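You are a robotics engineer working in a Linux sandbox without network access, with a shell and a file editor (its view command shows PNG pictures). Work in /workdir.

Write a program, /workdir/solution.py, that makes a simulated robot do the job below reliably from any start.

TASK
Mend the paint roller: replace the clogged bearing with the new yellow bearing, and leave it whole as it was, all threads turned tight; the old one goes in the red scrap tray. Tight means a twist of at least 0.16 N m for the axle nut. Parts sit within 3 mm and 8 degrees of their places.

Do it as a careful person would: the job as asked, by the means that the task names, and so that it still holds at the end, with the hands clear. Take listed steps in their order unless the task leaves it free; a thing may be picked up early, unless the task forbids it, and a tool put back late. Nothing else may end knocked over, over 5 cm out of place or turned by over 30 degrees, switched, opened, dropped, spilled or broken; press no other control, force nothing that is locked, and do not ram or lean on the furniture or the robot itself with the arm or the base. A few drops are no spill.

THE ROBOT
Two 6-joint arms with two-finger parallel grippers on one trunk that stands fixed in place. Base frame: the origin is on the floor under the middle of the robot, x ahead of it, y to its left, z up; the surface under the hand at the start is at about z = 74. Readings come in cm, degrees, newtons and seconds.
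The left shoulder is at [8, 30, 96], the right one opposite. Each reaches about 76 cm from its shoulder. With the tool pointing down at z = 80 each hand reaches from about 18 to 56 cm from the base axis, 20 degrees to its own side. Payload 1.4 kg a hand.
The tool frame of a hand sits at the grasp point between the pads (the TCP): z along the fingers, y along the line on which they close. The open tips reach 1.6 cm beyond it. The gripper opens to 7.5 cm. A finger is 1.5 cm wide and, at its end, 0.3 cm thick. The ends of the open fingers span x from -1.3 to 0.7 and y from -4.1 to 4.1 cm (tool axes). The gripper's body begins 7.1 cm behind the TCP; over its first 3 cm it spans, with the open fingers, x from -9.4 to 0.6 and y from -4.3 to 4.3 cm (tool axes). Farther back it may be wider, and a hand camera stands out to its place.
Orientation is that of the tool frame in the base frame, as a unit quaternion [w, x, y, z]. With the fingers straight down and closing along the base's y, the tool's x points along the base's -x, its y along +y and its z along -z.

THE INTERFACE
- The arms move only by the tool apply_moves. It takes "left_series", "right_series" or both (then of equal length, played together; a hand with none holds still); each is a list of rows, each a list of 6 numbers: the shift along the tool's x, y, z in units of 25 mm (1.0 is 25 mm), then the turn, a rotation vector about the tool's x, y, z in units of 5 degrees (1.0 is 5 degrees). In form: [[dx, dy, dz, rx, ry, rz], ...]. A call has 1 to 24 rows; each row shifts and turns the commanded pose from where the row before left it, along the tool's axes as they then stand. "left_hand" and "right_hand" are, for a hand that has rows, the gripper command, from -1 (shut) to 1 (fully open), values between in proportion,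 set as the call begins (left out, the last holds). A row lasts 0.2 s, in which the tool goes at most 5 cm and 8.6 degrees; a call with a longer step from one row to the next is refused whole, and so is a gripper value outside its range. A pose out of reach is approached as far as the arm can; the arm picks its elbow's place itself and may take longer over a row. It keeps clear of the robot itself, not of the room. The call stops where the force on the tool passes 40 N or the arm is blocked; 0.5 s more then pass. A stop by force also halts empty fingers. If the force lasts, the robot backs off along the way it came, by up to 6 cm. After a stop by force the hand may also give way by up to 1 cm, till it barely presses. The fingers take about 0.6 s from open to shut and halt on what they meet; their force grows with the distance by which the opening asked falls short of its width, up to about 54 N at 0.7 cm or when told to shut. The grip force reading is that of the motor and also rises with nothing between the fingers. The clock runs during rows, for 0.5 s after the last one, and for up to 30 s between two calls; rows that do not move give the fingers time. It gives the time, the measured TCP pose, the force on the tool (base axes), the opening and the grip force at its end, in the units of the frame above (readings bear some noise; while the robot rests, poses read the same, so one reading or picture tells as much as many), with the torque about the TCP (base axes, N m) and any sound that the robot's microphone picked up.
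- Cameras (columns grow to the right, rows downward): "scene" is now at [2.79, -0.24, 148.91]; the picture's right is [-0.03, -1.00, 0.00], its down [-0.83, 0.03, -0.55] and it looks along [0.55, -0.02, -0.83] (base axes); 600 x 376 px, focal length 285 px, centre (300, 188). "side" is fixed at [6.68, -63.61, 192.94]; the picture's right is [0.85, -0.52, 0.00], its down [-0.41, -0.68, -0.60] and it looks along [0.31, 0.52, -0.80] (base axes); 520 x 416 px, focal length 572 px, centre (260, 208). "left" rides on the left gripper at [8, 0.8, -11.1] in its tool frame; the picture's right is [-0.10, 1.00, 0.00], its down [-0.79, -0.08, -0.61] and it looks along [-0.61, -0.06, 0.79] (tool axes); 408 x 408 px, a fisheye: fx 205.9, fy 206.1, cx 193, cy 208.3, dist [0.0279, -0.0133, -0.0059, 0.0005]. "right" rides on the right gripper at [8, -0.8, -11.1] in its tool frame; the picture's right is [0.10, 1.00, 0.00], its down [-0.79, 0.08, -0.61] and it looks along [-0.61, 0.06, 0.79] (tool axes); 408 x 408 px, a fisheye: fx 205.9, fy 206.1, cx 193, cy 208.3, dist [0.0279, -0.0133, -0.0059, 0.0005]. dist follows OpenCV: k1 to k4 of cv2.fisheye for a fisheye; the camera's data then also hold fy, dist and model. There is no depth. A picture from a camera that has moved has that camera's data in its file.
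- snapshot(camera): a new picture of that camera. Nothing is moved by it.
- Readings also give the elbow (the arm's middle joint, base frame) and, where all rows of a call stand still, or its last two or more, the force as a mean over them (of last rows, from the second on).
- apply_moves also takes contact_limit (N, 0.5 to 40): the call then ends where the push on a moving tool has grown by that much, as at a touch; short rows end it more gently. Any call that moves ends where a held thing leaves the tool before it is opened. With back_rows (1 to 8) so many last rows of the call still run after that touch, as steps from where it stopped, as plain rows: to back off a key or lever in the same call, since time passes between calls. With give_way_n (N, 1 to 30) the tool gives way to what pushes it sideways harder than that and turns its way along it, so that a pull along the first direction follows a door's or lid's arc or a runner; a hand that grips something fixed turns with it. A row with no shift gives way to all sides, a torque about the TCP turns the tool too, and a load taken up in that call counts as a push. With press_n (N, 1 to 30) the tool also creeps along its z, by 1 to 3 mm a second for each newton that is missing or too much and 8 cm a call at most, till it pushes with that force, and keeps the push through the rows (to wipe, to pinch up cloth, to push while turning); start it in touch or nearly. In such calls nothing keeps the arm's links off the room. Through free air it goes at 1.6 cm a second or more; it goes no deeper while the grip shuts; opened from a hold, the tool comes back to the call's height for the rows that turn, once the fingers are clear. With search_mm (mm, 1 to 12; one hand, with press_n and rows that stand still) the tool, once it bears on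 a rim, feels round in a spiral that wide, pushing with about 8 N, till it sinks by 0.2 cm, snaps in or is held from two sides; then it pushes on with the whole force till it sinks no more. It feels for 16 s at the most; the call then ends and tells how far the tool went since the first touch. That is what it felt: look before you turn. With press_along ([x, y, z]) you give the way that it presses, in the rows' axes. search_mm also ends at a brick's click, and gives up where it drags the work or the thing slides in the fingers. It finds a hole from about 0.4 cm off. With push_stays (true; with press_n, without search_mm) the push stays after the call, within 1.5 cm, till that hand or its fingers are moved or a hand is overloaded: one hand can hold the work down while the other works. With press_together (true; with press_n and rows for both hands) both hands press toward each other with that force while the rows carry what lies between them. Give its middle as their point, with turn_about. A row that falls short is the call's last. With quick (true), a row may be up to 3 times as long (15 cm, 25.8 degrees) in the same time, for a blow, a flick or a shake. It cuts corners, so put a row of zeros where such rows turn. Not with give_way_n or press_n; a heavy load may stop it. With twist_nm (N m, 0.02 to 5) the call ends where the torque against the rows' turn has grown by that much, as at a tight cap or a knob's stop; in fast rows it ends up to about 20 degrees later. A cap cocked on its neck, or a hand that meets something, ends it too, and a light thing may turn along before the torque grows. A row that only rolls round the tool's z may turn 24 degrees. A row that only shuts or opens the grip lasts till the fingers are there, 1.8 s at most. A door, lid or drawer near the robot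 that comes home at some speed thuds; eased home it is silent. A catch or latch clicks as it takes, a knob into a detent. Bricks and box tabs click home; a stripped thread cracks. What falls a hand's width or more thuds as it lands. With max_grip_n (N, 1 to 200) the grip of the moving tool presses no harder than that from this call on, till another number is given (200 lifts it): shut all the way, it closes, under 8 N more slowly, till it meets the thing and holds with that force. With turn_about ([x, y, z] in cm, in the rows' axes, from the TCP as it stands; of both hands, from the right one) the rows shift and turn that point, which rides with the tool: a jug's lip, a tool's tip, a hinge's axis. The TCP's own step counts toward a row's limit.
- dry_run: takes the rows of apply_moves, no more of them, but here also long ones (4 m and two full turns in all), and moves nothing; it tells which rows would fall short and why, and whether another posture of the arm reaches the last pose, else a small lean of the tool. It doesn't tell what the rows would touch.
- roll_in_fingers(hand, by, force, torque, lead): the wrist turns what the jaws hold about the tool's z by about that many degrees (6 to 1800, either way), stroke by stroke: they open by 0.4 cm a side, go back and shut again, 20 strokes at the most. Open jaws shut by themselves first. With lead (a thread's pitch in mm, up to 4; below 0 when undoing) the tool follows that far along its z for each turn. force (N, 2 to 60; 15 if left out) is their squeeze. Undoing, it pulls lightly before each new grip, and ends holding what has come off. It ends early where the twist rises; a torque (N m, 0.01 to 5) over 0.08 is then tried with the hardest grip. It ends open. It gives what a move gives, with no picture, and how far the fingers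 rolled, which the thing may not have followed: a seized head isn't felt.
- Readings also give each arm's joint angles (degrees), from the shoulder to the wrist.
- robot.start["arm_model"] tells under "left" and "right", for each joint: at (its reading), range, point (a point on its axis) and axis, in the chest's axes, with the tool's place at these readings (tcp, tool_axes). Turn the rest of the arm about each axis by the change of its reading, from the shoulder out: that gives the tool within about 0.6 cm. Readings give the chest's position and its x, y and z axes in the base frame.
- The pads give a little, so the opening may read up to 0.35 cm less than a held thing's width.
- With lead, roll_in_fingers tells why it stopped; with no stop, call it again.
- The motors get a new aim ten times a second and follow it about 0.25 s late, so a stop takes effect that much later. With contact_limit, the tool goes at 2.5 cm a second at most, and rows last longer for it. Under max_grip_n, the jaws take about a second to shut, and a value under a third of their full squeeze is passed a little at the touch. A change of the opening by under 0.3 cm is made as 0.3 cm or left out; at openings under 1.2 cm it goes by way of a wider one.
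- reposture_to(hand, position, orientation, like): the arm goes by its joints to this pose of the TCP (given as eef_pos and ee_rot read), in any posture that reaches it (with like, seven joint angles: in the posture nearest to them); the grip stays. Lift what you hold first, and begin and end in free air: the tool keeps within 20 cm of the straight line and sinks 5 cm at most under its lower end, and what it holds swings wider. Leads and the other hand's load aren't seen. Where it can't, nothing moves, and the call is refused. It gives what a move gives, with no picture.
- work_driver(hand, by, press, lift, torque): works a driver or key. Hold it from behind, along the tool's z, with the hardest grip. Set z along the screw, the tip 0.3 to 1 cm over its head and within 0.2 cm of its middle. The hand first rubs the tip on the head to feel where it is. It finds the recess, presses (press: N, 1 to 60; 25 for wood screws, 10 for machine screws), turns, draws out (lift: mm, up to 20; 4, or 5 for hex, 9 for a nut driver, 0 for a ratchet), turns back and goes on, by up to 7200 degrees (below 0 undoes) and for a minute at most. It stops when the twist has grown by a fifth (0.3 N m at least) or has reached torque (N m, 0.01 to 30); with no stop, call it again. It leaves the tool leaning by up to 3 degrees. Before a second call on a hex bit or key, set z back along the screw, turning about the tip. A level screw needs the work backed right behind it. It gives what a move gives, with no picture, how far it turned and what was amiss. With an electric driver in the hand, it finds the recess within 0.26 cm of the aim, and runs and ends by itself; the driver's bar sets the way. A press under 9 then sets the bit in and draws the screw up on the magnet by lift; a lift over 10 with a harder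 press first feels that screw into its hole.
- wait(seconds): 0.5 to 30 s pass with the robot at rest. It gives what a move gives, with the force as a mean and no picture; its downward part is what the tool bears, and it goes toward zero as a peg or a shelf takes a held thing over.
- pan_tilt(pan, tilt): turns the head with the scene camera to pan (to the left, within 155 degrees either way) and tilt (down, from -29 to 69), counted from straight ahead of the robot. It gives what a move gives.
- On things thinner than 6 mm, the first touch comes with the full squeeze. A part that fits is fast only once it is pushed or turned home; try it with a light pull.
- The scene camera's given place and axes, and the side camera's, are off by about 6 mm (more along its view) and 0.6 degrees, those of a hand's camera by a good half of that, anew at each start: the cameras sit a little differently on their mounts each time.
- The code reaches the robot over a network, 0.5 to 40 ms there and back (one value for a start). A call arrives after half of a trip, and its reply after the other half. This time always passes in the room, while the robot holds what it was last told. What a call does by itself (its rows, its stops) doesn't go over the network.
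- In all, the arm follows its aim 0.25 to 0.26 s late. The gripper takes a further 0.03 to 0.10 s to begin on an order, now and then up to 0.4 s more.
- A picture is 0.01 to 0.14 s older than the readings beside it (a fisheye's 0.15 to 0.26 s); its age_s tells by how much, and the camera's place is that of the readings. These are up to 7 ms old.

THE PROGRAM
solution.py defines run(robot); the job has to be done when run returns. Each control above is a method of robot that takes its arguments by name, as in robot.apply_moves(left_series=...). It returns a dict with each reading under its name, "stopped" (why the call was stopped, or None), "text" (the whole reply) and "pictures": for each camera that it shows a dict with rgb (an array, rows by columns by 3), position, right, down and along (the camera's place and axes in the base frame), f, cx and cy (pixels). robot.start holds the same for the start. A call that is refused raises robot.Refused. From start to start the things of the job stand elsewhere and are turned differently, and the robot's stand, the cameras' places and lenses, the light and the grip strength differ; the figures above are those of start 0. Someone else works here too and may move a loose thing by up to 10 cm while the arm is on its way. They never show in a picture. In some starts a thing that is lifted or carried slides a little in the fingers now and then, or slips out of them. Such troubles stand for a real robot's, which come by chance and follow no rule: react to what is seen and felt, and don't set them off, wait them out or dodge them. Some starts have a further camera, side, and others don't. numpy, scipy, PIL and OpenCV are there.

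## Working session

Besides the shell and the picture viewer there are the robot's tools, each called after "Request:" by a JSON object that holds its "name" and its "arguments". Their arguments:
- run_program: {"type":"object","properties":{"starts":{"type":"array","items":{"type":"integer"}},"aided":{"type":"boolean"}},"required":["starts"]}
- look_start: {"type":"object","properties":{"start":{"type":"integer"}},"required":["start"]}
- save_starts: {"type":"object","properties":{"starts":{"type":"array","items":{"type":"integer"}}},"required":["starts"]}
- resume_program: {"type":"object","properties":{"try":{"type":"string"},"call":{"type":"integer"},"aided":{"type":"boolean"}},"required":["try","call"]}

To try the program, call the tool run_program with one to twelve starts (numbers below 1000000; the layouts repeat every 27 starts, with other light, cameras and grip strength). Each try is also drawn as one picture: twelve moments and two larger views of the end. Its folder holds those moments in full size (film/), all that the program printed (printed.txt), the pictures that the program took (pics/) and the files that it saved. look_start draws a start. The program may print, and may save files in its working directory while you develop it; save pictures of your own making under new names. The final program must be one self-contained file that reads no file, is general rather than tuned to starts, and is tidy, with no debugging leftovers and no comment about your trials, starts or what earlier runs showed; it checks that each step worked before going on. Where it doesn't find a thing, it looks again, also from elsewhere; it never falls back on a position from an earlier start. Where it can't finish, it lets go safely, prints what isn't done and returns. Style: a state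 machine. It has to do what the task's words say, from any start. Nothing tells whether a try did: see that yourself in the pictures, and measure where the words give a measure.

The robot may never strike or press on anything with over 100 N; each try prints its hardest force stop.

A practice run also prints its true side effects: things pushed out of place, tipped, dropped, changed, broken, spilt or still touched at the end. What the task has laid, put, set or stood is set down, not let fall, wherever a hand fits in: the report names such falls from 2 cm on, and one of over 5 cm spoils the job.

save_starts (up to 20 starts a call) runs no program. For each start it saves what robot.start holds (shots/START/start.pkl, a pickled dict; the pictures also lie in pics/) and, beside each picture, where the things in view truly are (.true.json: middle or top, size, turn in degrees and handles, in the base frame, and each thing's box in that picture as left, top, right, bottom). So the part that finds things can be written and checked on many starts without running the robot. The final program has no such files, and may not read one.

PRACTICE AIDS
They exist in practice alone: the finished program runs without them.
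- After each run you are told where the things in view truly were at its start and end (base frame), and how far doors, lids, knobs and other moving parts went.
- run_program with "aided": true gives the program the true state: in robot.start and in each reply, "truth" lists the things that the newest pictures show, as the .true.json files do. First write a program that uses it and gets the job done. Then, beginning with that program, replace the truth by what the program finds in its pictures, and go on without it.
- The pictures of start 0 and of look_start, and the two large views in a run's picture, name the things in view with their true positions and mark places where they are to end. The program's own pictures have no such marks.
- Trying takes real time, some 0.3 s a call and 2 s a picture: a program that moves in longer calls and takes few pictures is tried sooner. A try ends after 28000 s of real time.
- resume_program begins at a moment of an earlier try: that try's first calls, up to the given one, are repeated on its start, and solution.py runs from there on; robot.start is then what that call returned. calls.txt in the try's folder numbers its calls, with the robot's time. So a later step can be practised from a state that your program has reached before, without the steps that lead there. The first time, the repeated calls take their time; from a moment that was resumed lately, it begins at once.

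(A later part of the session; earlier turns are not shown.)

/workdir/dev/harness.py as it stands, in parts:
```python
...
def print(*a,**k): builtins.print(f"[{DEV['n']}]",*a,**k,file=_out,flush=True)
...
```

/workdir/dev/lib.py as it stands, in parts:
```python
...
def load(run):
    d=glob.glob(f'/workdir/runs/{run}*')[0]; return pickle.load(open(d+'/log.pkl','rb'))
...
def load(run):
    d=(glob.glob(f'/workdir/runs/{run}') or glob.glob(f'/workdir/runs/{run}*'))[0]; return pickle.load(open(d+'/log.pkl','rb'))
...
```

```bash
cd /workdir && cat src/e_hand.py
```

```text
# ---------------------------------------------------------------- a hand at the bench

def hand_balls(width):
    """Centres in the tool frame, and radii, of balls that cover the gripper, the wrist and the camera."""
    balls = []
    for z in np.arange(1.4, -6.3, -0.95):
        back, thick = min(0.0, 1.03 * z - 1.4), 0.3 * (2.2 - z)
        for x in np.linspace(0.7 - thick / 2, back + thick / 2, int(2 + (0.7 - back) / (thick + 0.5))):
            balls += [(x, side * (width + thick) / 2, z, thick / 2 + 0.15) for side in (-1, 1)]
    balls += [(x, y, -8.6, 1.7) for x in np.linspace(-8, -0.9, 4) for y in np.linspace(-3, 3, 5)]
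    balls += [(-4.4, 0, z, 3.6) for z in (-12, -15, -18, -21, -24)] + [(-8.4, 0, -16.6, 4)]
    balls += [(x, 0, -13.2, 1.5) for x in (1, 3, 5)] + [(8.4, 0, -12.2, 3.0)]
    balls = np.array(balls)
    return balls[:, :3], balls[:, 3]


class Bench:
    """What stands where; `stack` lists the parts on the axle from below."""

    def __init__(self):
        self.parts = self.clogged, self.new, self.core, self.sleeve, self.end_bearing, self.nut = roller_parts()
        self.stack = [self.clogged, self.core, self.sleeve, self.end_bearing, self.nut]
        for part in self.stack:
            part.pose = upright(0, 0, part.seat)
        self.tray, self.in_tray = None, False


class Hand(Arm):
    """An arm that knows the bench: it keeps clear of things, and takes and sets down parts."""
    ROW_WEIGHTS = np.array([1.0, 1.0, 0.7, 0.45, 0.4, 0.4])     # bounds on the tool's way, in cm for a joint's degree

    def __init__(self, link, side, bench):
        super().__init__(link, side)
        self.bench, self.held, self.grip = bench, None, None
        self.calibrated, self.resting = False, None

    def solids(self, *but):
        """What stands on the bench, the axle first, and the arm's own foot."""
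        solids = frame_solids(self.plate) + self.body(self.board)[:2]
        for part in self.bench.parts:
            if part.pose and part not in but:
                solids += part.solids()
        if self.bench.tray and self.bench.tray not in but:
            solids += tray_walls(self.bench.tray)
        return solids

    # -- planning

    def outward(self, point):
        """The heading from the shoulder to a point."""
        x, y, _ = point - self.board.inv(self.kinematics.points[0])
        return np.degrees(np.arctan2(y, x))

    def reach(self, pose):
        """As joints_for, whatever the arm's posture is now."""
        outward = self.outward(pose.p)
        swing, roll = wrapped(outward - self.outward(self.tool_at(self.home).p)), wrapped(heading_of(pose) - outward)
        first, last = np.sign(self.kinematics.axes[[0, 5], 2])
        return self.joints_for(pose, np.array([self.home[0] + first * swing, 35, 80, 45, 90, last * roll]))

    def clearance(self, poses, width, solids, load=None):
        """The least room that the hand, and the part in it, have at each of the poses."""
        centres, radii = hand_balls(width)
        if load is not None:
            disc = np.vstack([circle(14) * (load.radius - 0.5), circle(6) * (load.radius - 0.5) / 2, np.zeros(3)])
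            rims = np.vstack([disc + z * UP for z in np.linspace(0.5, load.height - 0.5, int(load.height) + 1)])
            centres, radii = np.vstack([centres, self.grip(rims)]), np.r_[radii, np.full(len(rims), 0.6)]
        points = np.vstack([pose(centres) for pose in poses])
        room = np.min([solid.distance(points) for solid in solids] + [BOARD[1] - points[:, 0], 4 * points[:, 2]], axis=0)
        return (room.reshape(len(poses), -1) - radii).min(1)

    def best_lean(self, part, leans):
        """The first lean, of those given, with which the hand gets well at a part, and its score."""
        scores = [min(self.plan_grasp(part, lean)[1], 0.85) for lean in leans]
        return leans[np.argmax(scores)], max(scores)

    def can_reach(self, place, grip):
        return any(self.reach(upright(*place + 3 * UP, self.outward(place) + roll) @ grip.inv)[1] > 6 for roll in (0, 105))

    def best_heading(self, place, grip, rise, width, solids):
        """The heading at which a part with that grip is best reached at a place and above it, and a score (usable from 0)."""
        best = (None, -9.0)
        for roll in range(-110, 111, 10):
            heading = self.outward(place) + roll
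            tool = upright(*place, heading) @ grip.inv
            margin = self.reach(tool.shifted(rise * UP))[1]
            if margin > 2:
                margin = min(margin, self.reach(tool)[1])
                room = self.clearance([tool.shifted(z * UP) for z in np.linspace(0, rise, 4)], width, solids).min()
                score = min((margin - 2) / 13, (room - 0.5) / 2, 1.0) * (1 - abs(roll) / 1000)
                if score > best[1]:
                    best = (heading, score)
        return best

    def raised(self, pose, z):
        """The joint readings for a pose raised to a height, drawn in and leant as far as the reach asks."""
        heading = turn([0, 0, self.outward(pose.p)])
        for k in range(12):
            q, margin = self.reach(pose.nudged(np.r_[heading @ (-k, 0, max(z - pose.p[2], 0)), heading @ (0, -2 * k, 0)]))
            if margin > 2:
                return q
        raise Trouble(f"the {self.side} arm cannot rise that far")

    def travel(self, goal):
        """Goes to a pose through free air, as low as is safe."""
        here, (end, margin) = self.tool_at(self.aim), self.reach(goal)
        if margin < 0:
            raise Trouble(f"a pose is out of the {self.side} arm's reach")
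        solids, best, way = self.solids(self.held), -0.8, None
        for z in range(0, 37, 3):
            path = [self.aim]
            for q in (self.raised(here, z), self.raised(goal, z), end) if z else (end,):
                path += list(np.linspace(path[-1], q, int(abs(q - path[-1]) @ self.ROW_WEIGHTS / 3) + 2)[1:])
            fine = np.vstack([np.linspace(a, b, 2, endpoint=False) for a, b in zip(path, path[1:])] + [end])
            room = self.clearance([self.tool_at(q) for q in fine], self.width, solids, self.held)
            gone = np.r_[0, np.cumsum(abs(np.diff(fine, axis=0)) @ self.ROW_WEIGHTS)]
            needed = np.minimum(np.minimum(room[0] + gone / 12, room[-1] + (gone[-1] - gone) / 12) - 0.25, 2.0)
            if (room - needed).min() > best + 0.1:
                best, way = (room - needed).min(), path
            if best > 0:
                break
        if way is None:
            raise Trouble(f"the {self.side} hand finds no free way")
        self.follow(way[1:])
        self.learn_trail(way[-1] - way[max(-3, -len(way))])

    def stand_by(self):
        """Lifts the hand from where it starts, and swings it out to its own side."""
        self.move(self.pose.shifted([-2, 0, 9]))
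        way = self.kinematics.points[0, 1] * self.kinematics.axes[0, 2]
        out = np.sign(self.kinematics.points[0, 1]) * self.outward(self.pose.p)
        self.resting = self.aim + np.eye(6)[0] * np.sign(way) * max(35 - out, 0)
        self.follow(np.linspace(self.aim, self.resting, 9)[1:])

    def park(self):
        if abs(self.aim - self.resting).max() > 1:
            self.travel(self.tool_at(self.resting))

    def overlook(self, point, roll=0.0, lean=15.0):
        """Takes a picture from above a point, or from as near to that as the arm gets."""
        outward = turn([0, 0, self.outward(point)])
        beyond = max(np.linalg.norm((point - self.board.inv(self.kinematics.points[0]))[:2]) - 38, 0)
        place = np.r_[point[:2], AXLE_TOP + 6] - outward @ (beyond + 2, 0, 0)
        self.travel(Pose(place, outward @ turn([0, -lean, 0]) @ tool_axes(roll)))
        return self.look()

    def calibrate(self, point):
        """Learns from views of the board how the hand and its camera truly lie."""
        for _ in range(3):
            self.forget()
            self.set_opening(7.5)
            views = [self.overlook(point)]
            if self.calibrate_mount():
                self.forget()
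                views += [self.overlook(point, roll) for roll in (0, 50, -50, 0)]
                self.calibrated = min(view.agreement for view in views[-2:]) > 0.55
                if self.calibrated:
                    return
            point = point - 6 * unit(point - (9, -26, 0))
        raise Trouble(f"the {self.side} hand's camera does not make out the board")

    # -- seeing parts

    def look(self):
        if self.held:
            self.held.pose = self.pose @ self.grip
        return self.take_view(self.solids())

    def measure(self, part, view, spread=0.3):
        """Finds a standing part near where it was; tells whether it is there."""
        pose, agreement, colour = part.fit(view, part.pose, (spread, spread, 0.04, 0.3, 0.3), self.solids(part))
        found = agreement > 0.45 and colour > 0.35
        if found:
            part.pose = upright(*pose.p[:2], part.pose.p[2])
        return found

    def spot(self, part, view):
        """Looks for a lost part all over a picture; returns the best pose, if there is one."""
        solids, best, found = self.solids(part), 0.6, None
        for x, y, _ in part.likely_places(view, solids):
            guess = upright(x, y, 0.0 if inset(BOARD, np.array([x, y])) > 0 else -0.9)
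            pose, agreement, colour = part.fit(view, guess, (0.5, 0.5, 0.04, 0.3, 0.3), solids)
            if min(agreement, colour) > best:
                best, found = min(agreement, colour), upright(*pose.p[:2], guess.p[2])
        return found

    def held_pose(self):
        """Looks where the held part is, and how it lies in the fingers, in which it may have slid."""
        view, part = self.look(), self.held
        guess, solids = view.tool @ self.grip, self.solids(part)
        pose, agreement, colour = part.fit(view, guess, (0.1, 0.03, 0.05, 0.3, 0.7), solids)
        if agreement < 0.65 or np.linalg.norm(pose.p - guess.p) > 0.15:
            slid = part.fit(view, guess, (0.3, 0.04, 0.08 * part.height + 0.15, 0.5, 4.0), solids)
            if slid[1] > agreement + 0.12:
                pose, agreement, colour = slid
        if agreement > 0.45 and colour > 0.35:
            self.grip = view.tool.inv @ pose
        part.pose = view.tool @ self.grip
        return part.pose

    # -- taking and setting down

    def opening_for(self, part):
        return min(part.width + 2.0, 7.5)

    def rise_for(self, part):
        """How far the hand has to rise from its grasp till the fingertips are above the part, and above the axle."""
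        top = AXLE_TOP - part.pose.p[2] if part in self.bench.stack else part.height
        return max(top, part.height) - part.pinch + 2.0

    def plan_grasp(self, part, lean=None):
        beside = self.solids(part) if part not in self.bench.stack else self.solids(*self.bench.stack)[1:]
        return self.best_heading(part.pose.p, part.grip(lean), self.rise_for(part), self.opening_for(part), beside)

    def plan_release(self, place):
        part = self.held
        rise = max(part.height - part.pinch + 2.0, 2.5)
        return self.best_heading(place, self.grip, rise, self.opening_for(part), self.solids(part))

    def approach(self, part, lean=None):
        """Brings the open fingers round a part, wherever it has got to."""
        for _ in range(5):
            heading, score = self.plan_grasp(part, lean)
            if score < 0:
                raise Trouble(f"the {self.side} hand cannot get at the {part.name}")
            expected = part.pose.p
            self.set_opening(self.opening_for(part))
            self.travel(upright(*expected + self.rise_for(part) * UP, heading) @ part.grip(lean).inv)
            if not self.measure(part, self.look()):
                raise Trouble(f"the {part.name} is not where it was")
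            if np.linalg.norm(part.pose.p - expected) < 1.0:
                break
        grasp = upright(*part.pose.p, heading) @ part.grip(lean).inv
        self.move(grasp.shifted(self.rise_for(part) * UP), speed=0.4, rest=0)
        self.move(grasp.shifted(0.7 * UP), speed=0.8)
        if not self.measure(part, self.look(), 0.15):
            raise Trouble(f"the {part.name} is not between the fingers")
        grasp = upright(*part.pose.p, heading) @ part.grip(lean).inv
        self.move(grasp.shifted(0.1 * UP), speed=0.2)
        self.settle(grasp, 0.12, part.leeway)

    def shut_on(self, part, force=20):
        self.set_opening(0, max_grip_n=force)
        self.play([], 1)
        if abs(self.width - part.width + 0.1) > 0.45:
            self.set_opening(self.opening_for(part))
            raise Trouble(f"the fingers missed the {part.name}")

    def hold(self, part):
        """Notes how a standing part lies in the fingers that have shut on it."""
        view = self.look()
        part.pose = upright(*part.pose.p, heading_of(view.tool))
        pose = part.fit(view, part.pose, (0.15, 0.15, 0.04, 0.3, 0.3), self.solids(part))[0]
        self.held, self.grip = part, view.tool.inv @ pose

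    def take(self, part, lean=None):
        for _ in range(3):
            self.approach(part, lean)
            self.shut_on(part)
            self.hold(part)
            x, _, z = (part.grip(lean).inv @ self.grip).p
            if abs(x) < 0.5 and abs(z) < 2.5 * part.leeway:
                return
            self.let_go(part.pose)
        raise Trouble(f"the fingers get no good hold of the {part.name}")

    def carry(self, pose, speed=0.6):
        self.move(pose @ self.grip.inv, speed=speed)

    def align(self, pose, within=0.06, looks=4):
        """Brings the held part to a pose by sight."""
        for _ in range(looks):
            self.settle(pose, 0.8 * within, 0.1 + within / 2, self.grip)
            error = self.held_pose().step_to(pose)
            if np.hypot(*error[:2]) < within and abs(error[2]) < 0.15 + within and np.hypot(*error[3:5]) < 1.0 + 4 * within:
                break

    def tap(self, pose, depth, within):
        """Lowers the held part from just above a pose to below it; tells whether it went down.

        Only the shoulder moves, so that the other joints keep the aim by their friction.
        """
        q = self.joints_for(pose @ self.grip.inv)[0]
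        down = np.eye(6)[1] / (pose.p[2] - (self.tool_at(q + np.eye(6)[1]) @ self.grip).p[2])
        above = self.tool_at(q - 0.3 * down) @ self.grip
        self.carry(above.shifted(0.1 * UP), 0.3)
        self.align(above, within, 3)
        q = self.read_joints()
        way = (self.pose @ self.grip).p[2] - pose.p[2] + depth
        self.follow([q + d * down for d in np.linspace(0, way, 6)[1:]])
        return (self.pose @ self.grip).p[2] < pose.p[2] - 0.4 * depth

    def let_go(self, place):
        """Opens where the part stands, and rises clear of it."""
        part, tool = self.held, self.pose
        self.set_opening(self.opening_for(part))
        part.pose, self.held = place, None
        self.move(tool.shifted(self.rise_for(part) * UP), speed=0.8)

    def pick_up(self, part, lean=None):
        self.take(part, lean)
        self.carry(part.pose.shifted(2.5 * UP))
        self.held_pose()

    def set_down(self, place, within=0.4):
        """Stands the held part on a place, from just above it."""
        part = self.held
        heading, score = self.plan_release(place)
        if score < 0:
            raise Trouble(f"the {self.side} hand cannot set the {part.name} down there")
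        self.travel(upright(*place + 2.5 * UP, heading) @ self.grip.inv)
        self.held_pose()
        self.carry(upright(*place + 0.7 * UP, heading))
        self.settle(upright(*place + 0.6 * UP, heading), within, 0.3, self.grip)
        self.carry(upright(*place - 0.25 * UP, heading), 0.25)
        pose = self.held_pose()
        self.let_go(upright(*pose.p[:2], place[2]))
        if not self.measure(part, self.look()):
            raise Trouble(f"the {part.name} does not stand where it was set down")
```

```bash
cd /workdir && cat src/f_job.py
```

```text
# ---------------------------------------------------------------- the job

PITCH = 0.15
THREAD = 0.87          # how far the nut rises till it is off
TIGHT = 0.36          # the twist that is read on a tight nut, the wrist's own friction included
STROKE = 150.0
RISE = PITCH * STROKE / 360


class Job:
    """The state machine: each state is a method that returns the next one."""

    def __init__(self, robot):
        self.link, self.bench = Link(robot), Bench()
        self.hands = [Hand(self.link, side, self.bench) for side in ("left", "right")]
        self.hand = None
        self.threaded, self.tight = True, False

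    def run(self):
        state, troubles = self.survey, 0
        while state:
            try:
                state = state()
            except Trouble as trouble:
                print(f"Trouble: {trouble}.")
                troubles += 1
                state = None if troubles > 4 else self.recover

    def survey(self):
        for hand in self.hands:
            hand.stand_by()
        for pan, tilt in ((0, 55), (-30, 58), (30, 58), (-60, 58), (60, 58), (0, 40)):
            self.link.call("pan_tilt", pan=pan, tilt=tilt)
            self.link.call("wait", seconds=0.5)
            board = find_board(self.link.view("scene"), lambda pose: sum((hand.body(pose) for hand in self.hands), []))
            if board:
                break
        else:
            raise Trouble("the work board is nowhere in sight")
        for hand in self.hands:
            hand.board = board
        self.hand = max(self.hands, key=lambda hand: hand.plan_grasp(self.bench.nut)[1])
        self.bench.tray = find_tray(self.head_view(), [])
        self.use(self.hand)
        return self.search

    def head_view(self):
        view = self.link.view("scene")
        view.pose = self.hand.board.inv @ view.pose
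        return view

    def use(self, hand):
        """Gets the other hand out of the way, and this one ready."""
        for other in self.hands:
            if other is not hand:
                other.park()
        if not hand.calibrated:
            hand.calibrate(np.zeros(3) if hand is self.hand else np.array([4.0, -44.0, 0.0]))
        return hand

    def lookouts(self):
        """Views of the board, one after another, from more and more places."""
        for roll in (0, 60, -60):
            for y in (-14, -28, 0):
                yield self.hand, self.use(self.hand).overlook(np.array([4.0, y, 0.0]), roll)
        for hand in self.hands:
            if hand is not self.hand:
                for y in (-28, -42):
                    yield hand, self.use(hand).overlook(np.array([4.0, y, 0.0]))

    def search(self):
        """Finds the parts whose places are not known."""
        lost = [part for part in self.bench.parts if part.pose is None]
        for hand, view in self.lookouts() if lost else ():
            for part in lost:
                part.pose = part.pose or hand.spot(part, view)
            if all(part.pose for part in lost):
                break
        for part in lost:
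            if part.pose is None:
                raise Trouble(f"the {part.name} is nowhere in sight")
        return self.choose

    def recover(self):
        bench = self.bench
        for hand in self.hands:
            if hand.calibrated:
                if hand.held and abs(hand.width - hand.held.width) < 0.6:
                    if hand.held in bench.stack:
                        raise SystemError("still held")
                    if np.hypot(*hand.pose.p[:2]) < 3:
                        hand.carry(upright(0, 0, AXLE_TOP + 1.5, heading_of(hand.pose)))
                    hand.set_down(self.free_spot(hand))
                if hand.held:
                    hand.held.pose, hand.held = upright(0, 0, hand.held.seat) if hand.held in bench.stack else None, None
                hand.set_opening(7.5)
                hand.move(hand.pose.shifted(3 * UP))
        view = self.use(self.hand).overlook(np.array([4.0, -14, 0.0]))
        for part in bench.parts:
            if part not in bench.stack and part.pose and not self.hand.measure(part, view):
                part.pose = None
        return self.search

    def choose(self):
        bench = self.bench
        wanted = [bench.new, bench.core, bench.sleeve, bench.end_bearing, bench.nut]
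        if bench.stack != wanted[:len(bench.stack)]:
            return self.unscrew if self.threaded else self.take_off
        if bench.stack != wanted:
            self.part = wanted[len(bench.stack)]
            return self.put_on
        if not self.tight:
            return self.screw_on
        if not bench.in_tray:
            return self.scrap
        return self.finish

    def on_axle(self, z, heading=0.0):
        return upright(*self.hand.plate.p[:2], z, heading)

    def free_spot(self, hand, receiver=None, lean=None):
        """A place on the board for the part in a hand, with room round it, which `receiver` reaches with that lean."""
        part = hand.held
        x, y = np.meshgrid(np.arange(BOARD[0] + 4, 16, 1.0), np.arange(-44, PLATE[2] - 3.9, 1.0))
        spots = np.c_[x.ravel(), y.ravel(), np.zeros(x.size)]
        things = [(p.pose.p, p.radius, p.height + p.pose.p[2]) for p in self.bench.parts if p is not part and p.pose]
        things += [(hand.plate((x, 0, 0)), 2.0, 10.0) for x in range(0, 20, 3)] + [(tray.p, 8.0, 2.2) for tray in [self.bench.tray] if tray]
        room = np.min([(np.linalg.norm((spots - place)[:, :2], axis=1) - radius - part.radius)
                       / (9.0 if max(top, part.height) > 5 else 3.5) for place, radius, top in things], axis=0)
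        score = np.minimum(room, 1.0) - np.linalg.norm(spots, axis=1) / 200
        for spot in spots[np.argsort(-score)][:(room > 0.3).sum()]:
            if all(h.can_reach(spot, grip) for h, grip in ((hand, hand.grip), (receiver, part.grip(lean))) if h):
                if hand.plan_release(spot)[1] > 0.4:
                    return spot
        if receiver:
            return self.free_spot(hand)
        raise Trouble(f"there is no free place for the {part.name}")

    def fetch(self, part, hand, leans):
        """Picks up a loose part; if it is out of that hand's reach, it is first moved nearer."""
        for _ in range(3):
            lean, score = hand.best_lean(part, leans)
            if score >= 0:
                return self.use(hand).pick_up(part, lean)
            options = [(*h.best_lean(part, (part.lean, 10, 25, 40)), h) for h in (hand, *self.hands)]
            lean, score, helper = max(options, key=lambda option: option[1])
            self.use(helper).pick_up(part, lean)
            helper.set_down(self.free_spot(helper, hand, leans[-1]))
        raise Trouble(f"the {part.name} cannot be brought within reach")

    def scrapper(self):
        """The hand that is nearer to the tray."""
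        tray = self.bench.tray.p if self.bench.tray else np.array([9.0, BOARD[2], 0.0])
        return min(self.hands, key=lambda hand: np.linalg.norm(hand.board(tray) - hand.kinematics.points[0]))

    def at_nut(self, angle, rise=0.0):
        """The tool's pose on the nut, at an angle from the middle of the wrist's range."""
        nut = self.bench.nut
        return upright(*nut.pose.p + rise * UP, self.hand.outward(nut.pose.p) + angle) @ nut.grip().inv

    def turn_wrist(self, to, rise=(0.0, 0.0), step=7.5, **options):
        """Turns the hand about the nut to an angle, in rows of `step` degrees, going from one height to another."""
        hand = self.hand
        now = wrapped(heading_of(hand.tool_at(hand.aim)) - hand.outward(self.bench.nut.pose.p))
        hand.move(*[self.at_nut(*row) for row in np.linspace((now, rise[0]), (to, rise[1]), int(abs(to - now) / step) + 2)],
                  speed=2.7, **options)

    def regrip_nut(self, angle, force):
        hand, nut = self.hand, self.bench.nut
        hand.set_opening(nut.width + 1.2)
        self.turn_wrist(angle, (0.5, 0.5))
        hand.move(self.at_nut(angle, 0.1), speed=0.2, rest=0)
        hand.settle(self.at_nut(angle), 0.12, 0.1)
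        hand.shut_on(nut, force)

    def nut_is_free(self):
        """A light pull tells whether the nut has left its thread."""
        hand = self.hand
        tool, before = hand.tool_at(hand.aim), hand.pose.p[2]
        hand.move(tool.shifted(0.7 * UP), speed=0.4)
        free = hand.pose.p[2] - before > 0.3
        if not free:
            hand.move(tool)
        return free

    def unscrew(self):
        hand, nut = self.hand, self.bench.nut
        hand.approach(nut)
        for count in range(40):
            self.regrip_nut(-STROKE / 2, 50)
            self.turn_wrist(STROKE / 2, (0, RISE))
            nut.pose = nut.pose.shifted(RISE * UP)
            if nut.pose.p[2] > nut.seat + THREAD + 0.05 and count % 2 == 0:
                hand.hold(nut)
                if self.nut_is_free():
                    self.threaded = False
                    return self.lift_off
                hand.held = None
            if count % 4 == 3:
                hand.measure(nut, hand.look(), 0.1)
        raise Trouble("the nut does not come off")

    def take_off(self):
        self.hand.take(self.bench.stack[-1])
        return self.lift_off

    def lift_off(self):
        hand, bench = self.hand, self.bench
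        part = hand.held
        start = hand.pose @ hand.grip
        heading = heading_of(hand.pose)
        place = start.p[:2] if part is bench.core else hand.plate.p[:2]
        for rise in {bench.sleeve: (1.5, 4.0, 7.0), bench.core: (2.5,)}.get(part, ()):
            hand.carry(upright(*place, part.seat + rise, heading), 0.4)
            hand.align(upright(*place, part.seat + rise, heading), 0.15, 2)
        hand.carry(upright(*place, AXLE_TOP + 1.5, heading), 0.5)
        bench.stack.pop()
        hand.held_pose()
        hand.set_down(self.free_spot(hand, self.scrapper(), 30) if part is bench.clogged else self.free_spot(hand))
        return self.choose

    def slip_over(self, place, entry, heading, depth=0.6):
        """Lowers the held part past an edge at the height `entry`; where it catches, it lifts and tries beside."""
        hand = self.hand
        for count in range(20):
            angle, off = 2.4 * count, 0.05 * np.sqrt(max(count - 1, 0))
            went = hand.tap(upright(*place + off * np.array([np.cos(angle), np.sin(angle)]), entry, heading), depth, 0.06)
            if hand.held_pose().p[2] < entry - 0.4 * depth and went:
                return
        raise Trouble(f"the {hand.held.name} does not go on")

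    def put_on(self):
        hand, bench, part = self.hand, self.bench, self.part
        place = (bench.core.pose if part is bench.sleeve else hand.plate).p[:2]
        self.fetch(part, hand, (part.lean,))
        seat = np.r_[place, part.seat]
        beside = hand.solids(part, *bench.stack)[1:]
        heading, score = hand.best_heading(seat, hand.grip, AXLE_TOP + 1.5 - part.seat, hand.opening_for(part), beside)
        hand.travel(upright(*place, AXLE_TOP + 1.5, heading) @ hand.grip.inv)
        hand.held_pose()
        if part is bench.nut:
            self.slip_over(place, AXLE_TOP, heading)
            bench.stack.append(part)
            return self.screw_on
        entry = {bench.core: 4.7, bench.sleeve: 13.5}.get(part, AXLE_TOP)
        if entry < AXLE_TOP:
            hand.align(upright(*place, AXLE_TOP + 1.0, heading), 0.3, 2)
            hand.carry(upright(*place, entry + 1.2, heading))
            hand.held_pose()
        self.slip_over(place, entry, heading)
        hand.carry(upright(*place, part.seat + 0.5, heading), 0.4)
        hand.align(upright(*place, part.seat + 0.3, heading), 0.1, 2)
        hand.carry(upright(*place, part.seat - 0.3, heading), 0.2)
        pose = hand.held_pose()
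        bench.stack.append(part)
        hand.let_go(upright(*pose.p[:2], part.seat))
        hand.measure(part, hand.look())
        return self.choose

    def screw_on(self):
        """Runs the nut down, stroke by stroke, till the twist rises."""
        hand, nut = self.hand, self.bench.nut
        for count in range(30):
            if hand.held:
                hand.held, nut.pose = None, self.on_axle(nut.seat + THREAD - 0.1)
            else:
                self.regrip_nut(STROKE / 2, 30)
            try:
                self.turn_wrist(-STROKE / 2, (-0.1, -0.1 - RISE), 3.5, twist_nm=0.1)
            except Stopped:
                return self.tighten
            nut.pose.p[2] = max(nut.pose.p[2] - 0.85 * RISE, nut.seat)
            if count % 3 == 0:
                hand.measure(nut, hand.look(), 0.1)
        raise Trouble("the nut does not run down its thread")

    def tighten(self):
        hand, nut = self.hand, self.bench.nut
        hand.set_opening(nut.width + 1.2)
        hand.move(hand.pose.shifted(0.6 * UP), speed=0.3)
        hand.measure(nut, hand.look(), 0.15)
        self.regrip_nut(20, 50)
        for angle in range(19, -25, -1):
            self.turn_wrist(angle)
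            if hand.reading("ft_torque")[2] > TIGHT:
                hand.held = nut
                hand.let_go(nut.pose)
                self.tight = True
                return self.choose
        return self.screw_on

    def locate_tray(self, hand):
        bench = self.bench
        for roll, y in ((0, 0), (50, 0), (-50, 0), (0, 12)):
            point = (bench.tray.p if bench.tray else np.array([9.0, BOARD[2] + 8, 0.0])) + (0, y, 0)
            tray = find_tray(hand.overlook(point, roll), hand.solids(bench.tray))
            if tray:
                bench.tray = tray
                return
        raise Trouble("the scrap tray is nowhere in sight")

    def scrap(self):
        bench, hand = self.bench, self.scrapper()
        self.locate_tray(self.use(hand))
        self.fetch(bench.clogged, hand, (10, 25, 35))
        hand.set_down(bench.tray((0, 0, TRAY_FLOOR)), 0.15)
        bench.in_tray = True
        return self.choose

    def finish(self):
        for hand in self.hands:
            hand.park()
```

```bash
cd /workdir && cat dev/harness.py dev/x2.py dev/resume.py dev/freeze.py dev/replay.py dev/lib.py dev/build.sh dev/summ.sh
```

```text
# ---- dev harness
import pickle, time, traceback, builtins, functools
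np.set_printoptions(precision=2, suppress=True, linewidth=220)
LOG=[]; DEV={'truth':[],'B':None,'n':0,'depth':0}
_out=open('out.txt','w')
def print(*a,**k): builtins.print(f"[{DEV['n']}]",*a,**k,file=_out,flush=True)
def pexc(): print(traceback.format_exc())
_call=Link.call
def _logged(self,name,**k):
    r=_call(self,name,**k); DEV['n']+=1; LOG.append(('call',name,k,r))
    if name=='snapshot': DEV['truth']=r.get('truth',[])
    if r.get('stopped'): print('STOPPED',r['stopped'])
    for l in r.get('text','').split('\n'):
        if 'sound' in l.lower() or 'heard' in l.lower(): print('SOUND',l)
    return r
Link.call=_logged
_look=Arm.take_view
def _look2(self,*a,**k):
    v=_look(self,*a,**k)
    parts={p.name:(p.pose.p.copy(),p.pose.R.copy()) for p in self.bench.parts if p.pose is not None}
    LOG.append(('look',self.side,dict(pose=(v.pose.p,v.pose.R),tool=(v.tool.p,v.tool.R),agree=v.agreement,width=self.width,state=self.state.copy(),n=DEV['n'],parts=parts,held=self.held and self.held.name),None))
    if v.agreement<0.6: print('   low board agreement',round(v.agreement,2))
    return v
Arm.take_view=_look2
NAMES={'nut':'axle nut','end bearing':'black end','sleeve':'sleeve','core':'core','clogged bearing':'clogged','new bearing':'new yellow'}
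def true_of(part):
    for t in DEV['truth']:
        if NAMES[part.name] in t['name'] and 'centre' in t: return DEV['B'].inv(t['centre']),t['tilt'],t['foot_top_z'][0]-74.9
_fit=Part.fit
def _fit2(self,view,guess,*a,**k):
    r=_fit(self,view,guess,*a,**k); t=true_of(self) if DEV['B'] else None
    c=r[0]((0,0,self.height/2))
    print('     fit',self.name,r[0].p,'tilt %.1f'%angle_between(r[0].R[:,2],UP),'moved',r[0].p-guess.p,'agree %.2f col %.2f'%r[1:3],*(('| err',c-t[0],'tilt',t[1],'foot %.1f'%t[2]) if t else ()))
    return r
Part.fit=_fit2
def trace(cls,*names):
    for name in names:
        def wrap(f,name=name):
            @functools.wraps(f)
            def g(self,*a,**k):
                print(' '*DEV['depth']+name,*[x.name if isinstance(x,Part) else x.p if isinstance(x,Pose) else x.side if isinstance(x,Arm) else x for x in a])
                DEV['depth']+=1
                try: return f(self,*a,**k)
                finally: DEV['depth']-=1
            return g
        if hasattr(cls,name): setattr(cls,name,wrap(getattr(cls,name)))
def after(cls,*names):
    for name in names:
        def wrap(f,name=name):
            def g(self,*a,**k):
                r=f(self,*a,**k); show(self if isinstance(self,Arm) else self.hand,'    after '+name); return r
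            return g
        if hasattr(cls,name): setattr(cls,name,wrap(getattr(cls,name)))
def true_board(start):
    T={t['name']:t for t in start['truth']}; b=T['roller work board']; R=turn([0,0,b['yaw']+90])
    return Pose(np.r_[b['centre'][:2],74.9]+R@[-9,26,0],R)
def show(a,tag=''):
    p=a.pose@a.grip if a.held else a.pose; print(tag,'part' if a.held else 'tcp',p.p,'lag',(a.command-a.read_joints()).round(1),'F',a.reading('wrist_force'),'T',a.reading('ft_torque'),'w',a.width,a.reading('finger_force'))
def devsave(robot): pickle.dump({'start':robot.start,'log':LOG},open('log.pkl','wb'))
trace(Job,'survey','search','recover','fetch','locate_tray','unscrew','take_off','lift_off','put_on','slip_over','screw_on','tighten','scrap','finish')
trace(Hand,'calibrate','park','approach','set_down','let_go','align','travel')
after(Hand,'shut_on','carry','tap'); after(Job,'turn_wrist','nut_is_free')
_settle=Arm.settle
def _settle2(self,pose,*a,**k):
    n=DEV['n']; e0=(self.pose@(a[2] if len(a)>2 else Pose())).step_to(pose); e=_settle(self,pose,*a,**k); print('      settle',DEV['n']-n,'calls',e0[:3],'->',e[:3],'%.1f deg'%np.linalg.norm(e[3:])); return e
Arm.settle=_settle2
_ft=find_tray
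def find_tray(*a):
    r=_ft(*a); t=[t for t in DEV['truth'] if t['name']=='red scrap tray']
    print('   tray',r and (r.p,turn_of(r.R)[2].round(1)),t and DEV['B'].inv(t[0]['centre'])); return r
_cal=Hand.calibrate
def _cal2(self,*a):
    _cal(self,*a); print('   state',self.state[:6],'mount',self.given_mounts[0].step_to(self.true_mount))
Hand.calibrate=_cal2
def truth_line(self):
    for p in self.bench.parts:
        t=true_of(p)
        if t: print('   TRUE',p.name,t[0],'tilt',t[1],'foot %.1f'%t[2],'| believed',p.pose and p.pose.p)
_rec=Job.recover
def _rec2(self):
    if DEV['B']: self.link.view('scene'); truth_line(self)
    return _rec(self)
Job.recover=_rec2
def run(robot):
    try:
        if 'truth' in robot.start: DEV['B']=true_board(robot.start)
        Job(robot).run()
    except Exception: pexc()
    finally: devsave(robot)

RIM=np.array([0.05,0,0.665])
def run(robot):
    try:
        job=resumed(robot,'023_start1_242'); h=job.hand; b=job.bench; S=b.sleeve
        h.let_go(upright(0,0,S.seat)); b.stack.remove(b.core); b.parts=[p for p in b.parts]; 
        b.core.pose=None
        def grip(lean=None):
            axes=tool_axes(0,20); return Pose(np.array([0,2.0,10.0])-axes@RIM,axes).inv
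        S.grip=grip; S.width=1.55; S.pinch=9.4; S.lean=20; S.leeway=0.1
        op=Hand.opening_for
        Hand.opening_for=lambda self,part: 2.1 if part is S else op(self,part)
        def yaws():
            print('##    yaw',[(t['name'][:14],t['yaw']) for t in DEV['truth'] if any(k in t['name'] for k in('sleeve','core','clogged'))])
        for rep in range(4):
            h.approach(S); tell(job,'around'); h.shut_on(S); h.hold(S); tell(job,'held')
            heading=heading_of(h.pose); place=h.plate.p[:2]
            h.carry(upright(*place,S.seat+3,heading),0.4); h.held_pose(); tell(job,'lifted')
            h.carry(upright(*place,AXLE_TOP+1.5,heading),0.5); b.stack.pop(); h.held_pose(); tell(job,'off')
            h.set_down(job.free_spot(h)); tell(job,'down'); yaws()
            h.pick_up(S); tell(job,'picked')
            seat=np.r_[place,S.seat]
            heading,score=h.best_heading(seat,h.grip,AXLE_TOP+1.5-S.seat,2.1,h.solids(S,*b.stack)[1:])
            h.travel(upright(*place,AXLE_TOP+1.5,heading)@h.grip.inv); h.held_pose()
            h.align(upright(*place,AXLE_TOP+1.0,heading),0.3,2); h.carry(upright(*place,4.7+1.2,heading)); h.held_pose(); tell(job,'above hub')
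            job.slip_over(place,4.7,heading)
            h.carry(upright(*place,S.seat+0.4,heading),0.3); h.align(upright(*place,S.seat+0.3,heading),0.1,2)
            h.carry(upright(*place,S.seat-0.3,heading),0.2); pose=h.held_pose(); tell(job,'seated')
            b.stack.append(S); h.let_go(upright(*pose.p[:2],S.seat)); h.measure(S,h.look()); tell(job,'released'); yaws()
    except Exception: pexc()
    finally: devsave(robot)

def resumed(robot, name):
    F=pickle.load(open(f'/workdir/frozen/{name}.pkl','rb'))
    job=thaw(F['job'],robot,globals()); DEV['B']=true_board(F['start']); DEV['n']=F['n']; DEV['start']=F['start']
    return job
def devsave(robot): pickle.dump({'start':DEV.get('start',robot.start),'log':LOG},open('log.pkl','wb'))
def where(job,*names,cam=None):
    job.link.view(cam or job.hand.side); out={}
    for p in job.bench.parts:
        t=true_of(p)
        if t and p.name in names: out[p.name]=t
    return out
def tell(job,tag,cam=None):
    w=where(job,'sleeve','core',cam=cam)
    if 'core' not in w: w=where(job,'sleeve','core',cam='scene')
    print('##',tag,' | '.join(f'{k} {v[0]} t{v[1]} foot {v[2]:.1f}' for k,v in w.items())); return w

# ---- dev: freeze / thaw of the job's state
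import pickle, io, types
def freeze(job, G):
    class P(pickle.Pickler):
        def persistent_id(self, o):
            if o is job.link.robot: return ('robot',)
            if isinstance(o,(type,types.FunctionType)) and G.get(getattr(o,'__name__',''),None) is o and getattr(o,'__module__','')==G['Job'].__module__: return ('g',o.__name__)
    f=io.BytesIO(); reply=job.link.reply
    job.link.reply={k:v for k,v in reply.items() if k not in('pictures','truth')}
    P(f,3).dump(job); job.link.reply=reply; return f.getvalue()
def thaw(data, robot, G):
    class U(pickle.Unpickler):
        def persistent_load(self, p): return robot if p[0]=='robot' else G[p[1]]
    return U(io.BytesIO(data)).load()
# replay.py RUN call [call..] : replays a run's own program on its logged replies, freezes the job just before call+1
import sys,pickle,os
exec(open('/workdir/dev/freeze.py').read())
d='/workdir/runs/'+sys.argv[1]; want=sorted(map(int,sys.argv[2:])); L=pickle.load(open(d+'/log.pkl','rb')); calls=[x for x in L['log'] if x[0]=='call']
os.makedirs('/tmp/rp',exist_ok=True); os.chdir('/tmp/rp'); os.makedirs('/workdir/frozen',exist_ok=True)
G={'__name__':'sol'}; exec(open(d+'/solution.py').read(),G)
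class Done(BaseException): pass
class R:
    start=L['start']; n=0
    class Refused(Exception): pass
    def __getattr__(s,name):
        def f(**k):
            x=calls[s.n]; assert x[1]==name,(s.n,name,x[1]); s.n+=1; return x[3]
        return f
r=R(); G['DEV']['B']=G['true_board'](r.start); job=G['Job'](r)
def hook(cls,name):
    f=getattr(cls,name)
    def g(self,*a,**k):
        if r.n in want:
            pickle.dump({'job':freeze(job,G),'start':{k:v for k,v in r.start.items()},'n':r.n},open(f'/workdir/frozen/{sys.argv[1]}_{r.n}.pkl','wb')); print('frozen',r.n,'before',name); want.remove(r.n)
            if not want: raise Done
        return f(self,*a,**k)
    setattr(cls,name,g)
for n in('take_off','lift_off','put_on','screw_on','tighten','scrap','unscrew'): hook(G['Job'],n)
for n in('set_down','align','approach'): hook(G['Hand'],n)
try: job.run()
except Done: pass
import sys,pickle,glob,json
for f in sorted(glob.glob('/workdir/src/*.py')): exec(open(f).read())
from PIL import Image, ImageDraw
np.set_printoptions(precision=2, suppress=True, linewidth=220)
def load(run):
    d=glob.glob(f'/workdir/runs/{run}*')[0]; return pickle.load(open(d+'/log.pkl','rb'))
def looks(L):
    out=[]; pic=None
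    for x in L['log']:
        if x[0]=='call' and x[1]=='snapshot': pic=x
        if x[0]=='look':
            v=View(pic[3]['pictures'][x[1]]); v.read=v.pose; m=x[2]; v.pose=Pose(*m['pose']); v.tool=Pose(*m['tool']); v.n=m['n']; v.width=m['width']; v.agreement=m['agree']; v.side=x[1]
            v.truth=pic[3].get('truth',[]); v.mount=v.tool.inv@v.pose; v.free=hand_mask(v,v.mount,v.width); v.meta=m; out.append(v)
    return out
def true_board(start):
    T={t['name']:t for t in start['truth']}; b=T['roller work board']; R=turn([0,0,b['yaw']+90])
    return Pose(np.r_[b['centre'][:2],74.9]+R@[-9,26,0],R)
def rect(v,origin,ex,ey,half=3.2,res=.02,grid=.5):
    t=np.arange(-half,half+1e-6,res); P=np.array(origin,float)+t[None,:,None]*np.array(ex)+t[::-1,None,None]*np.array(ey)
    px=v.project(P).astype(np.float32); im=cv2.remap(v.rgb,px[...,0],px[...,1],cv2.INTER_CUBIC).clip(0,255).astype(np.uint8)
    n=len(t)
    if grid:
        for g in np.arange(-int(half/grid),int(half/grid)+1)*grid:
            k=int(round((g+half)/res)); w=3 if abs(g-round(g))>.01 else 6
            im[n//2-w:n//2+w,k]=(0,255,0); im[k,n//2-w:n//2+w]=(0,255,0)
    return im
def plan(v,c,**k): return rect(v,c,(1,0,0),(0,1,0),**k)
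def elev(v,c,**k):
    d=np.array(c)-v.pose.p; d[2]=0; d=unit(d); return rect(v,c,np.cross(d,UP),UP,**k)
def tile(ims,cols,path='/tmp/m.png',labels=None):
    h=max(i.shape[0] for i in ims); w=max(i.shape[1] for i in ims); W=np.zeros((h*((len(ims)+cols-1)//cols),w*min(cols,len(ims)),3),np.uint8)
    for k,i in enumerate(ims):
        i=np.ascontiguousarray(i).clip(0,255).astype(np.uint8)
        if labels: cv2.putText(i,str(labels[k]),(3,12),0,.4,(0,255,0))
        W[(k//cols)*h:(k//cols)*h+i.shape[0],(k%cols)*w:(k%cols)*w+i.shape[1]]=i
    Image.fromarray(W).save(path)
NAMES={'nut':'axle nut','end bearing':'black end','sleeve':'sleeve','core':'core','clogged bearing':'clogged','new bearing':'new yellow'}
def truths(v,B,parts):
    """true poses (upright approximations; tilt reported) of parts in a view"""
    out={}
    for p in parts:
        for t in v.truth:
            if NAMES[p.name] in t['name'] and 'centre' in t: out[p.name]=(Pose(B.inv(t['centre'])-p.height/2*UP),t['tilt'])
    return out
def runs(pat): return sorted(d.split('/')[-1] for d in glob.glob(f'/workdir/runs/{pat}') if glob.glob(d+'/log.pkl'))
def load(run):
    d=(glob.glob(f'/workdir/runs/{run}') or glob.glob(f'/workdir/runs/{run}*'))[0]; return pickle.load(open(d+'/log.pkl','rb'))
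def overlay(v,scale=1.3,parts=True):
    im=cv2.resize(v.rgb.clip(0,255).astype(np.uint8),None,fx=scale,fy=scale,interpolation=cv2.INTER_CUBIC)
    def dots(P,c):
        P=P[v.sees(P,[])]
        for x,y in (v.project(P)+.5)*scale-.5: cv2.circle(im,(int(round(x)),int(round(y))),0 if scale<1.6 else 1,c,-1)
    dots(slab_edges(BOARD,BOARD_EDGE_Z,.7,v.pose.p)[0],(255,0,255)); dots(slab_edges(PLATE,PLATE_EDGE_Z,.4,v.pose.p)[0],(0,255,255))
    if parts:
        for p in roller_parts():
            if p.name in v.meta['parts']:
                g=Pose(*v.meta['parts'][p.name]); dots(g(p.edges(g.inv(v.pose.p))[0][::2]),(0,255,0))
    return im
#!/bin/bash
cd /workdir; cat src/*.py dev/harness.py "$@" > solution.py; python3 -m py_compile solution.py
#!/bin/bash
cd /workdir; for d in runs/$1*; do echo "== $d: $(grep -c 'after tap' $d/out.txt) taps, $(grep -c 'low board' $d/out.txt) low; $(grep -o '^\[[0-9]*\] \(unscrew\|take_off\|put_on\|screw_on\|tighten\|scrap\|finish\|search\)' $d/out.txt | sed 's/\[//; s/\] \(..\).*/\1/' | tr '\n' ' ')"; grep "STOP\|SOUND\|Trouble\|Error" $d/out.txt | grep -v "stopped in row.*twist" | cut -c1-150 | head -${2:-8}; done
```

```bash
cd /workdir && ls runs | tail -30 | tr '\n' ' '; echo; ls runs/023_start1 | head -20; cat runs/023_start1/printed.txt | head; dev/summ.sh 023 3; python3 - <<'E'
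import json,glob
for t in json.load(open(glob.glob('start0/pics/000_scene.true.json')[0])) if glob.glob('start0/pics/000_scene.true.json') else json.load(open(glob.glob('shots/0/pics/*scene.true.json')[0])): print(t)
E
```

```text
009_start10 010_start10 011_start10 012_start10 013_start10 014_start10 015_start10 016_start10 017_start10 018_start10 019_start10 020_start10 021_start10 022_start0 022_start12 022_start2 023_start1 023_start11 023_start13 023_start14 023_start15 023_start3 023_start4 023_start5 023_start6 023_start7 023_start8 023_start9 024_start1 025_start1 
calls.txt
film
film.png
log.pkl
out.txt
pics
printed.txt
solution.py
== runs/023_start1: 0 taps, 1 low; 25se 28un 194ta 226ta 298ta 310se 328ta 338se 347ta 357se 375ta 385se 403ta 
[304] Trouble: the core is not where it was.
[332] Trouble: the core is not where it was.
[351] Trouble: the core is not where it was.
== runs/023_start11: 0 taps, 2 low; 26se 29un 179ta 198se 198ta 256ta 305ta 356ta 368se 368ta 380se 380ta 392se 392ta 
[191] STOPPED stopped in row 3 (left hand): the held thing left the tool; the commanded pose is now the measured one
[191] Trouble: the left arm was stopped: stopped in row 3 (left hand): the held thing left the tool; the commanded pose is now the measured one.
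[361] Trouble: the clogged bearing is not where it was.
== runs/023_start13: 0 taps, 3 low; 26se 29un 190ta 227se 227ta 276ta 376se 389ta 401se 414ta 426se 439ta 
[220] Trouble: the fingers missed the end bearing.
[344] SOUND heard: thud
[369] Trouble: the sleeve does not stand where it was set down.
== runs/023_start14: 5 taps, 6 low; 25se 28un 186ta 215ta 281ta 338ta 369pu 450pu 527pu 580pu 704pu 746sc 766ti 821sc 933ti 959sc 1012se 1012sc 1058se 1058sc 1102fi 
[766] STOPPED stopped in row 3 (left hand): the torque grew by the amount asked; the commanded pose is now the measured one
[933] STOPPED stopped in row 7 (left hand): the torque grew by the amount asked; the commanded pose is now the measured one
[1000] Trouble: the fingers missed the clogged bearing.
== runs/023_start15: 19 taps, 6 low; 25se 28un 176ta 206ta 249ta 282ta 315pu 454pu 537pu 548se 551pu 607pu 713pu 814sc 834ti 888sc 997ti 1041sc 1109fi 
[542] Trouble: the sleeve is not where it was.
[834] STOPPED stopped in row 4 (left hand): the torque grew by the amount asked; the commanded pose is now the measured one
[997] STOPPED stopped in row 19 (left hand): the torque grew by the amount asked; the commanded pose is now the measured one
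== runs/023_start3: 8 taps, 14 low; 26se 29un 182ta 211ta 261ta 298ta 330pu 400pu 620pu 720pu 774pu 846sc 868ti 922sc 932ti 990sc 1001ti 1054sc 1080ti 1145sc 1191ti 1250sc 1314ti 1340sc 1407se 1407sc 1457se 1457sc 1506fi 
[868] STOPPED stopped in row 4 (left hand): the torque grew by the amount asked; the commanded pose is now the measured one
[932] STOPPED stopped in row 15 (left hand): the torque grew by the amount asked; the commanded pose is now the measured one
[1001] STOPPED stopped in row 9 (left hand): the torque grew by the amount asked; the commanded pose is now the measured one
== runs/023_start4: 0 taps, 3 low; 25se 28un 200ta 234ta 358ta 370se 370ta 380se 380ta 390se 390ta 400se 400ta 
[364] Trouble: the core is not where it was.
[374] Trouble: the core is not where it was.
[384] Trouble: the core is not where it was.
== runs/023_start5: 5 taps, 7 low; 25se 28un 180ta 211ta 271ta 310ta 344pu 399pu 468pu 514pu 563pu 595sc 635ti 688sc 761ti 815sc 830ti 885sc 908ti 964sc 972ti 987sc 1049fi 
[635] STOPPED stopped in row 6 (left hand): the torque grew by the amount asked; the commanded pose is now the measured one
[761] STOPPED stopped in row 9 (left hand): the torque grew by the amount asked; the commanded pose is now the measured one
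[830] STOPPED stopped in row 4 (left hand): the torque grew by the amount asked; the commanded pose is now the measured one
== runs/023_start6: 0 taps, 4 low; 26se 29un 164ta 196ta 293ta 306se 306ta 318se 318ta 330se 330ta 342se 342ta 
[299] Trouble: the core is not where it was.
[311] Trouble: the core is not where it was.
[323] Trouble: the core is not where it was.
== runs/023_start7: 6 taps, 9 low; 25se 28un 184ta 213ta 266ta 302ta 333pu 410pu 523pu 535se 538pu 596pu 669pu 714sc 762ti 818sc 863ti 918sc 939ti 1004sc 1042ti 1061sc 1116se 1116sc 1169fi 
[528] Trouble: the sleeve is not where it was.
[762] STOPPED stopped in row 3 (left hand): the torque grew by the amount asked; the commanded pose is now the measured one
[863] STOPPED stopped in row 10 (left hand): the torque grew by the amount asked; the commanded pose is now the measured one
== runs/023_start8: 0 taps, 3 low; 26se 29un 171ta 202ta 289se 354se 402se 450se 
[283] Trouble: the sleeve does not stand where it was set down.
[343] Trouble: the sleeve is nowhere in sight.
[391] Trouble: the sleeve is nowhere in sight.
== runs/023_start9: 18 taps, 14 low; 26se 29un 174ta 205ta 249ta 283ta 319pu 372pu 441pu 498pu 535se 535pu 717pu 809sc 934ti 972sc 1023fi 
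[528] Trouble: the fingers missed the end bearing.
[934] STOPPED stopped in row 15 (left hand): the torque grew by the amount asked; the commanded pose is now the measured one
time_s
things
```

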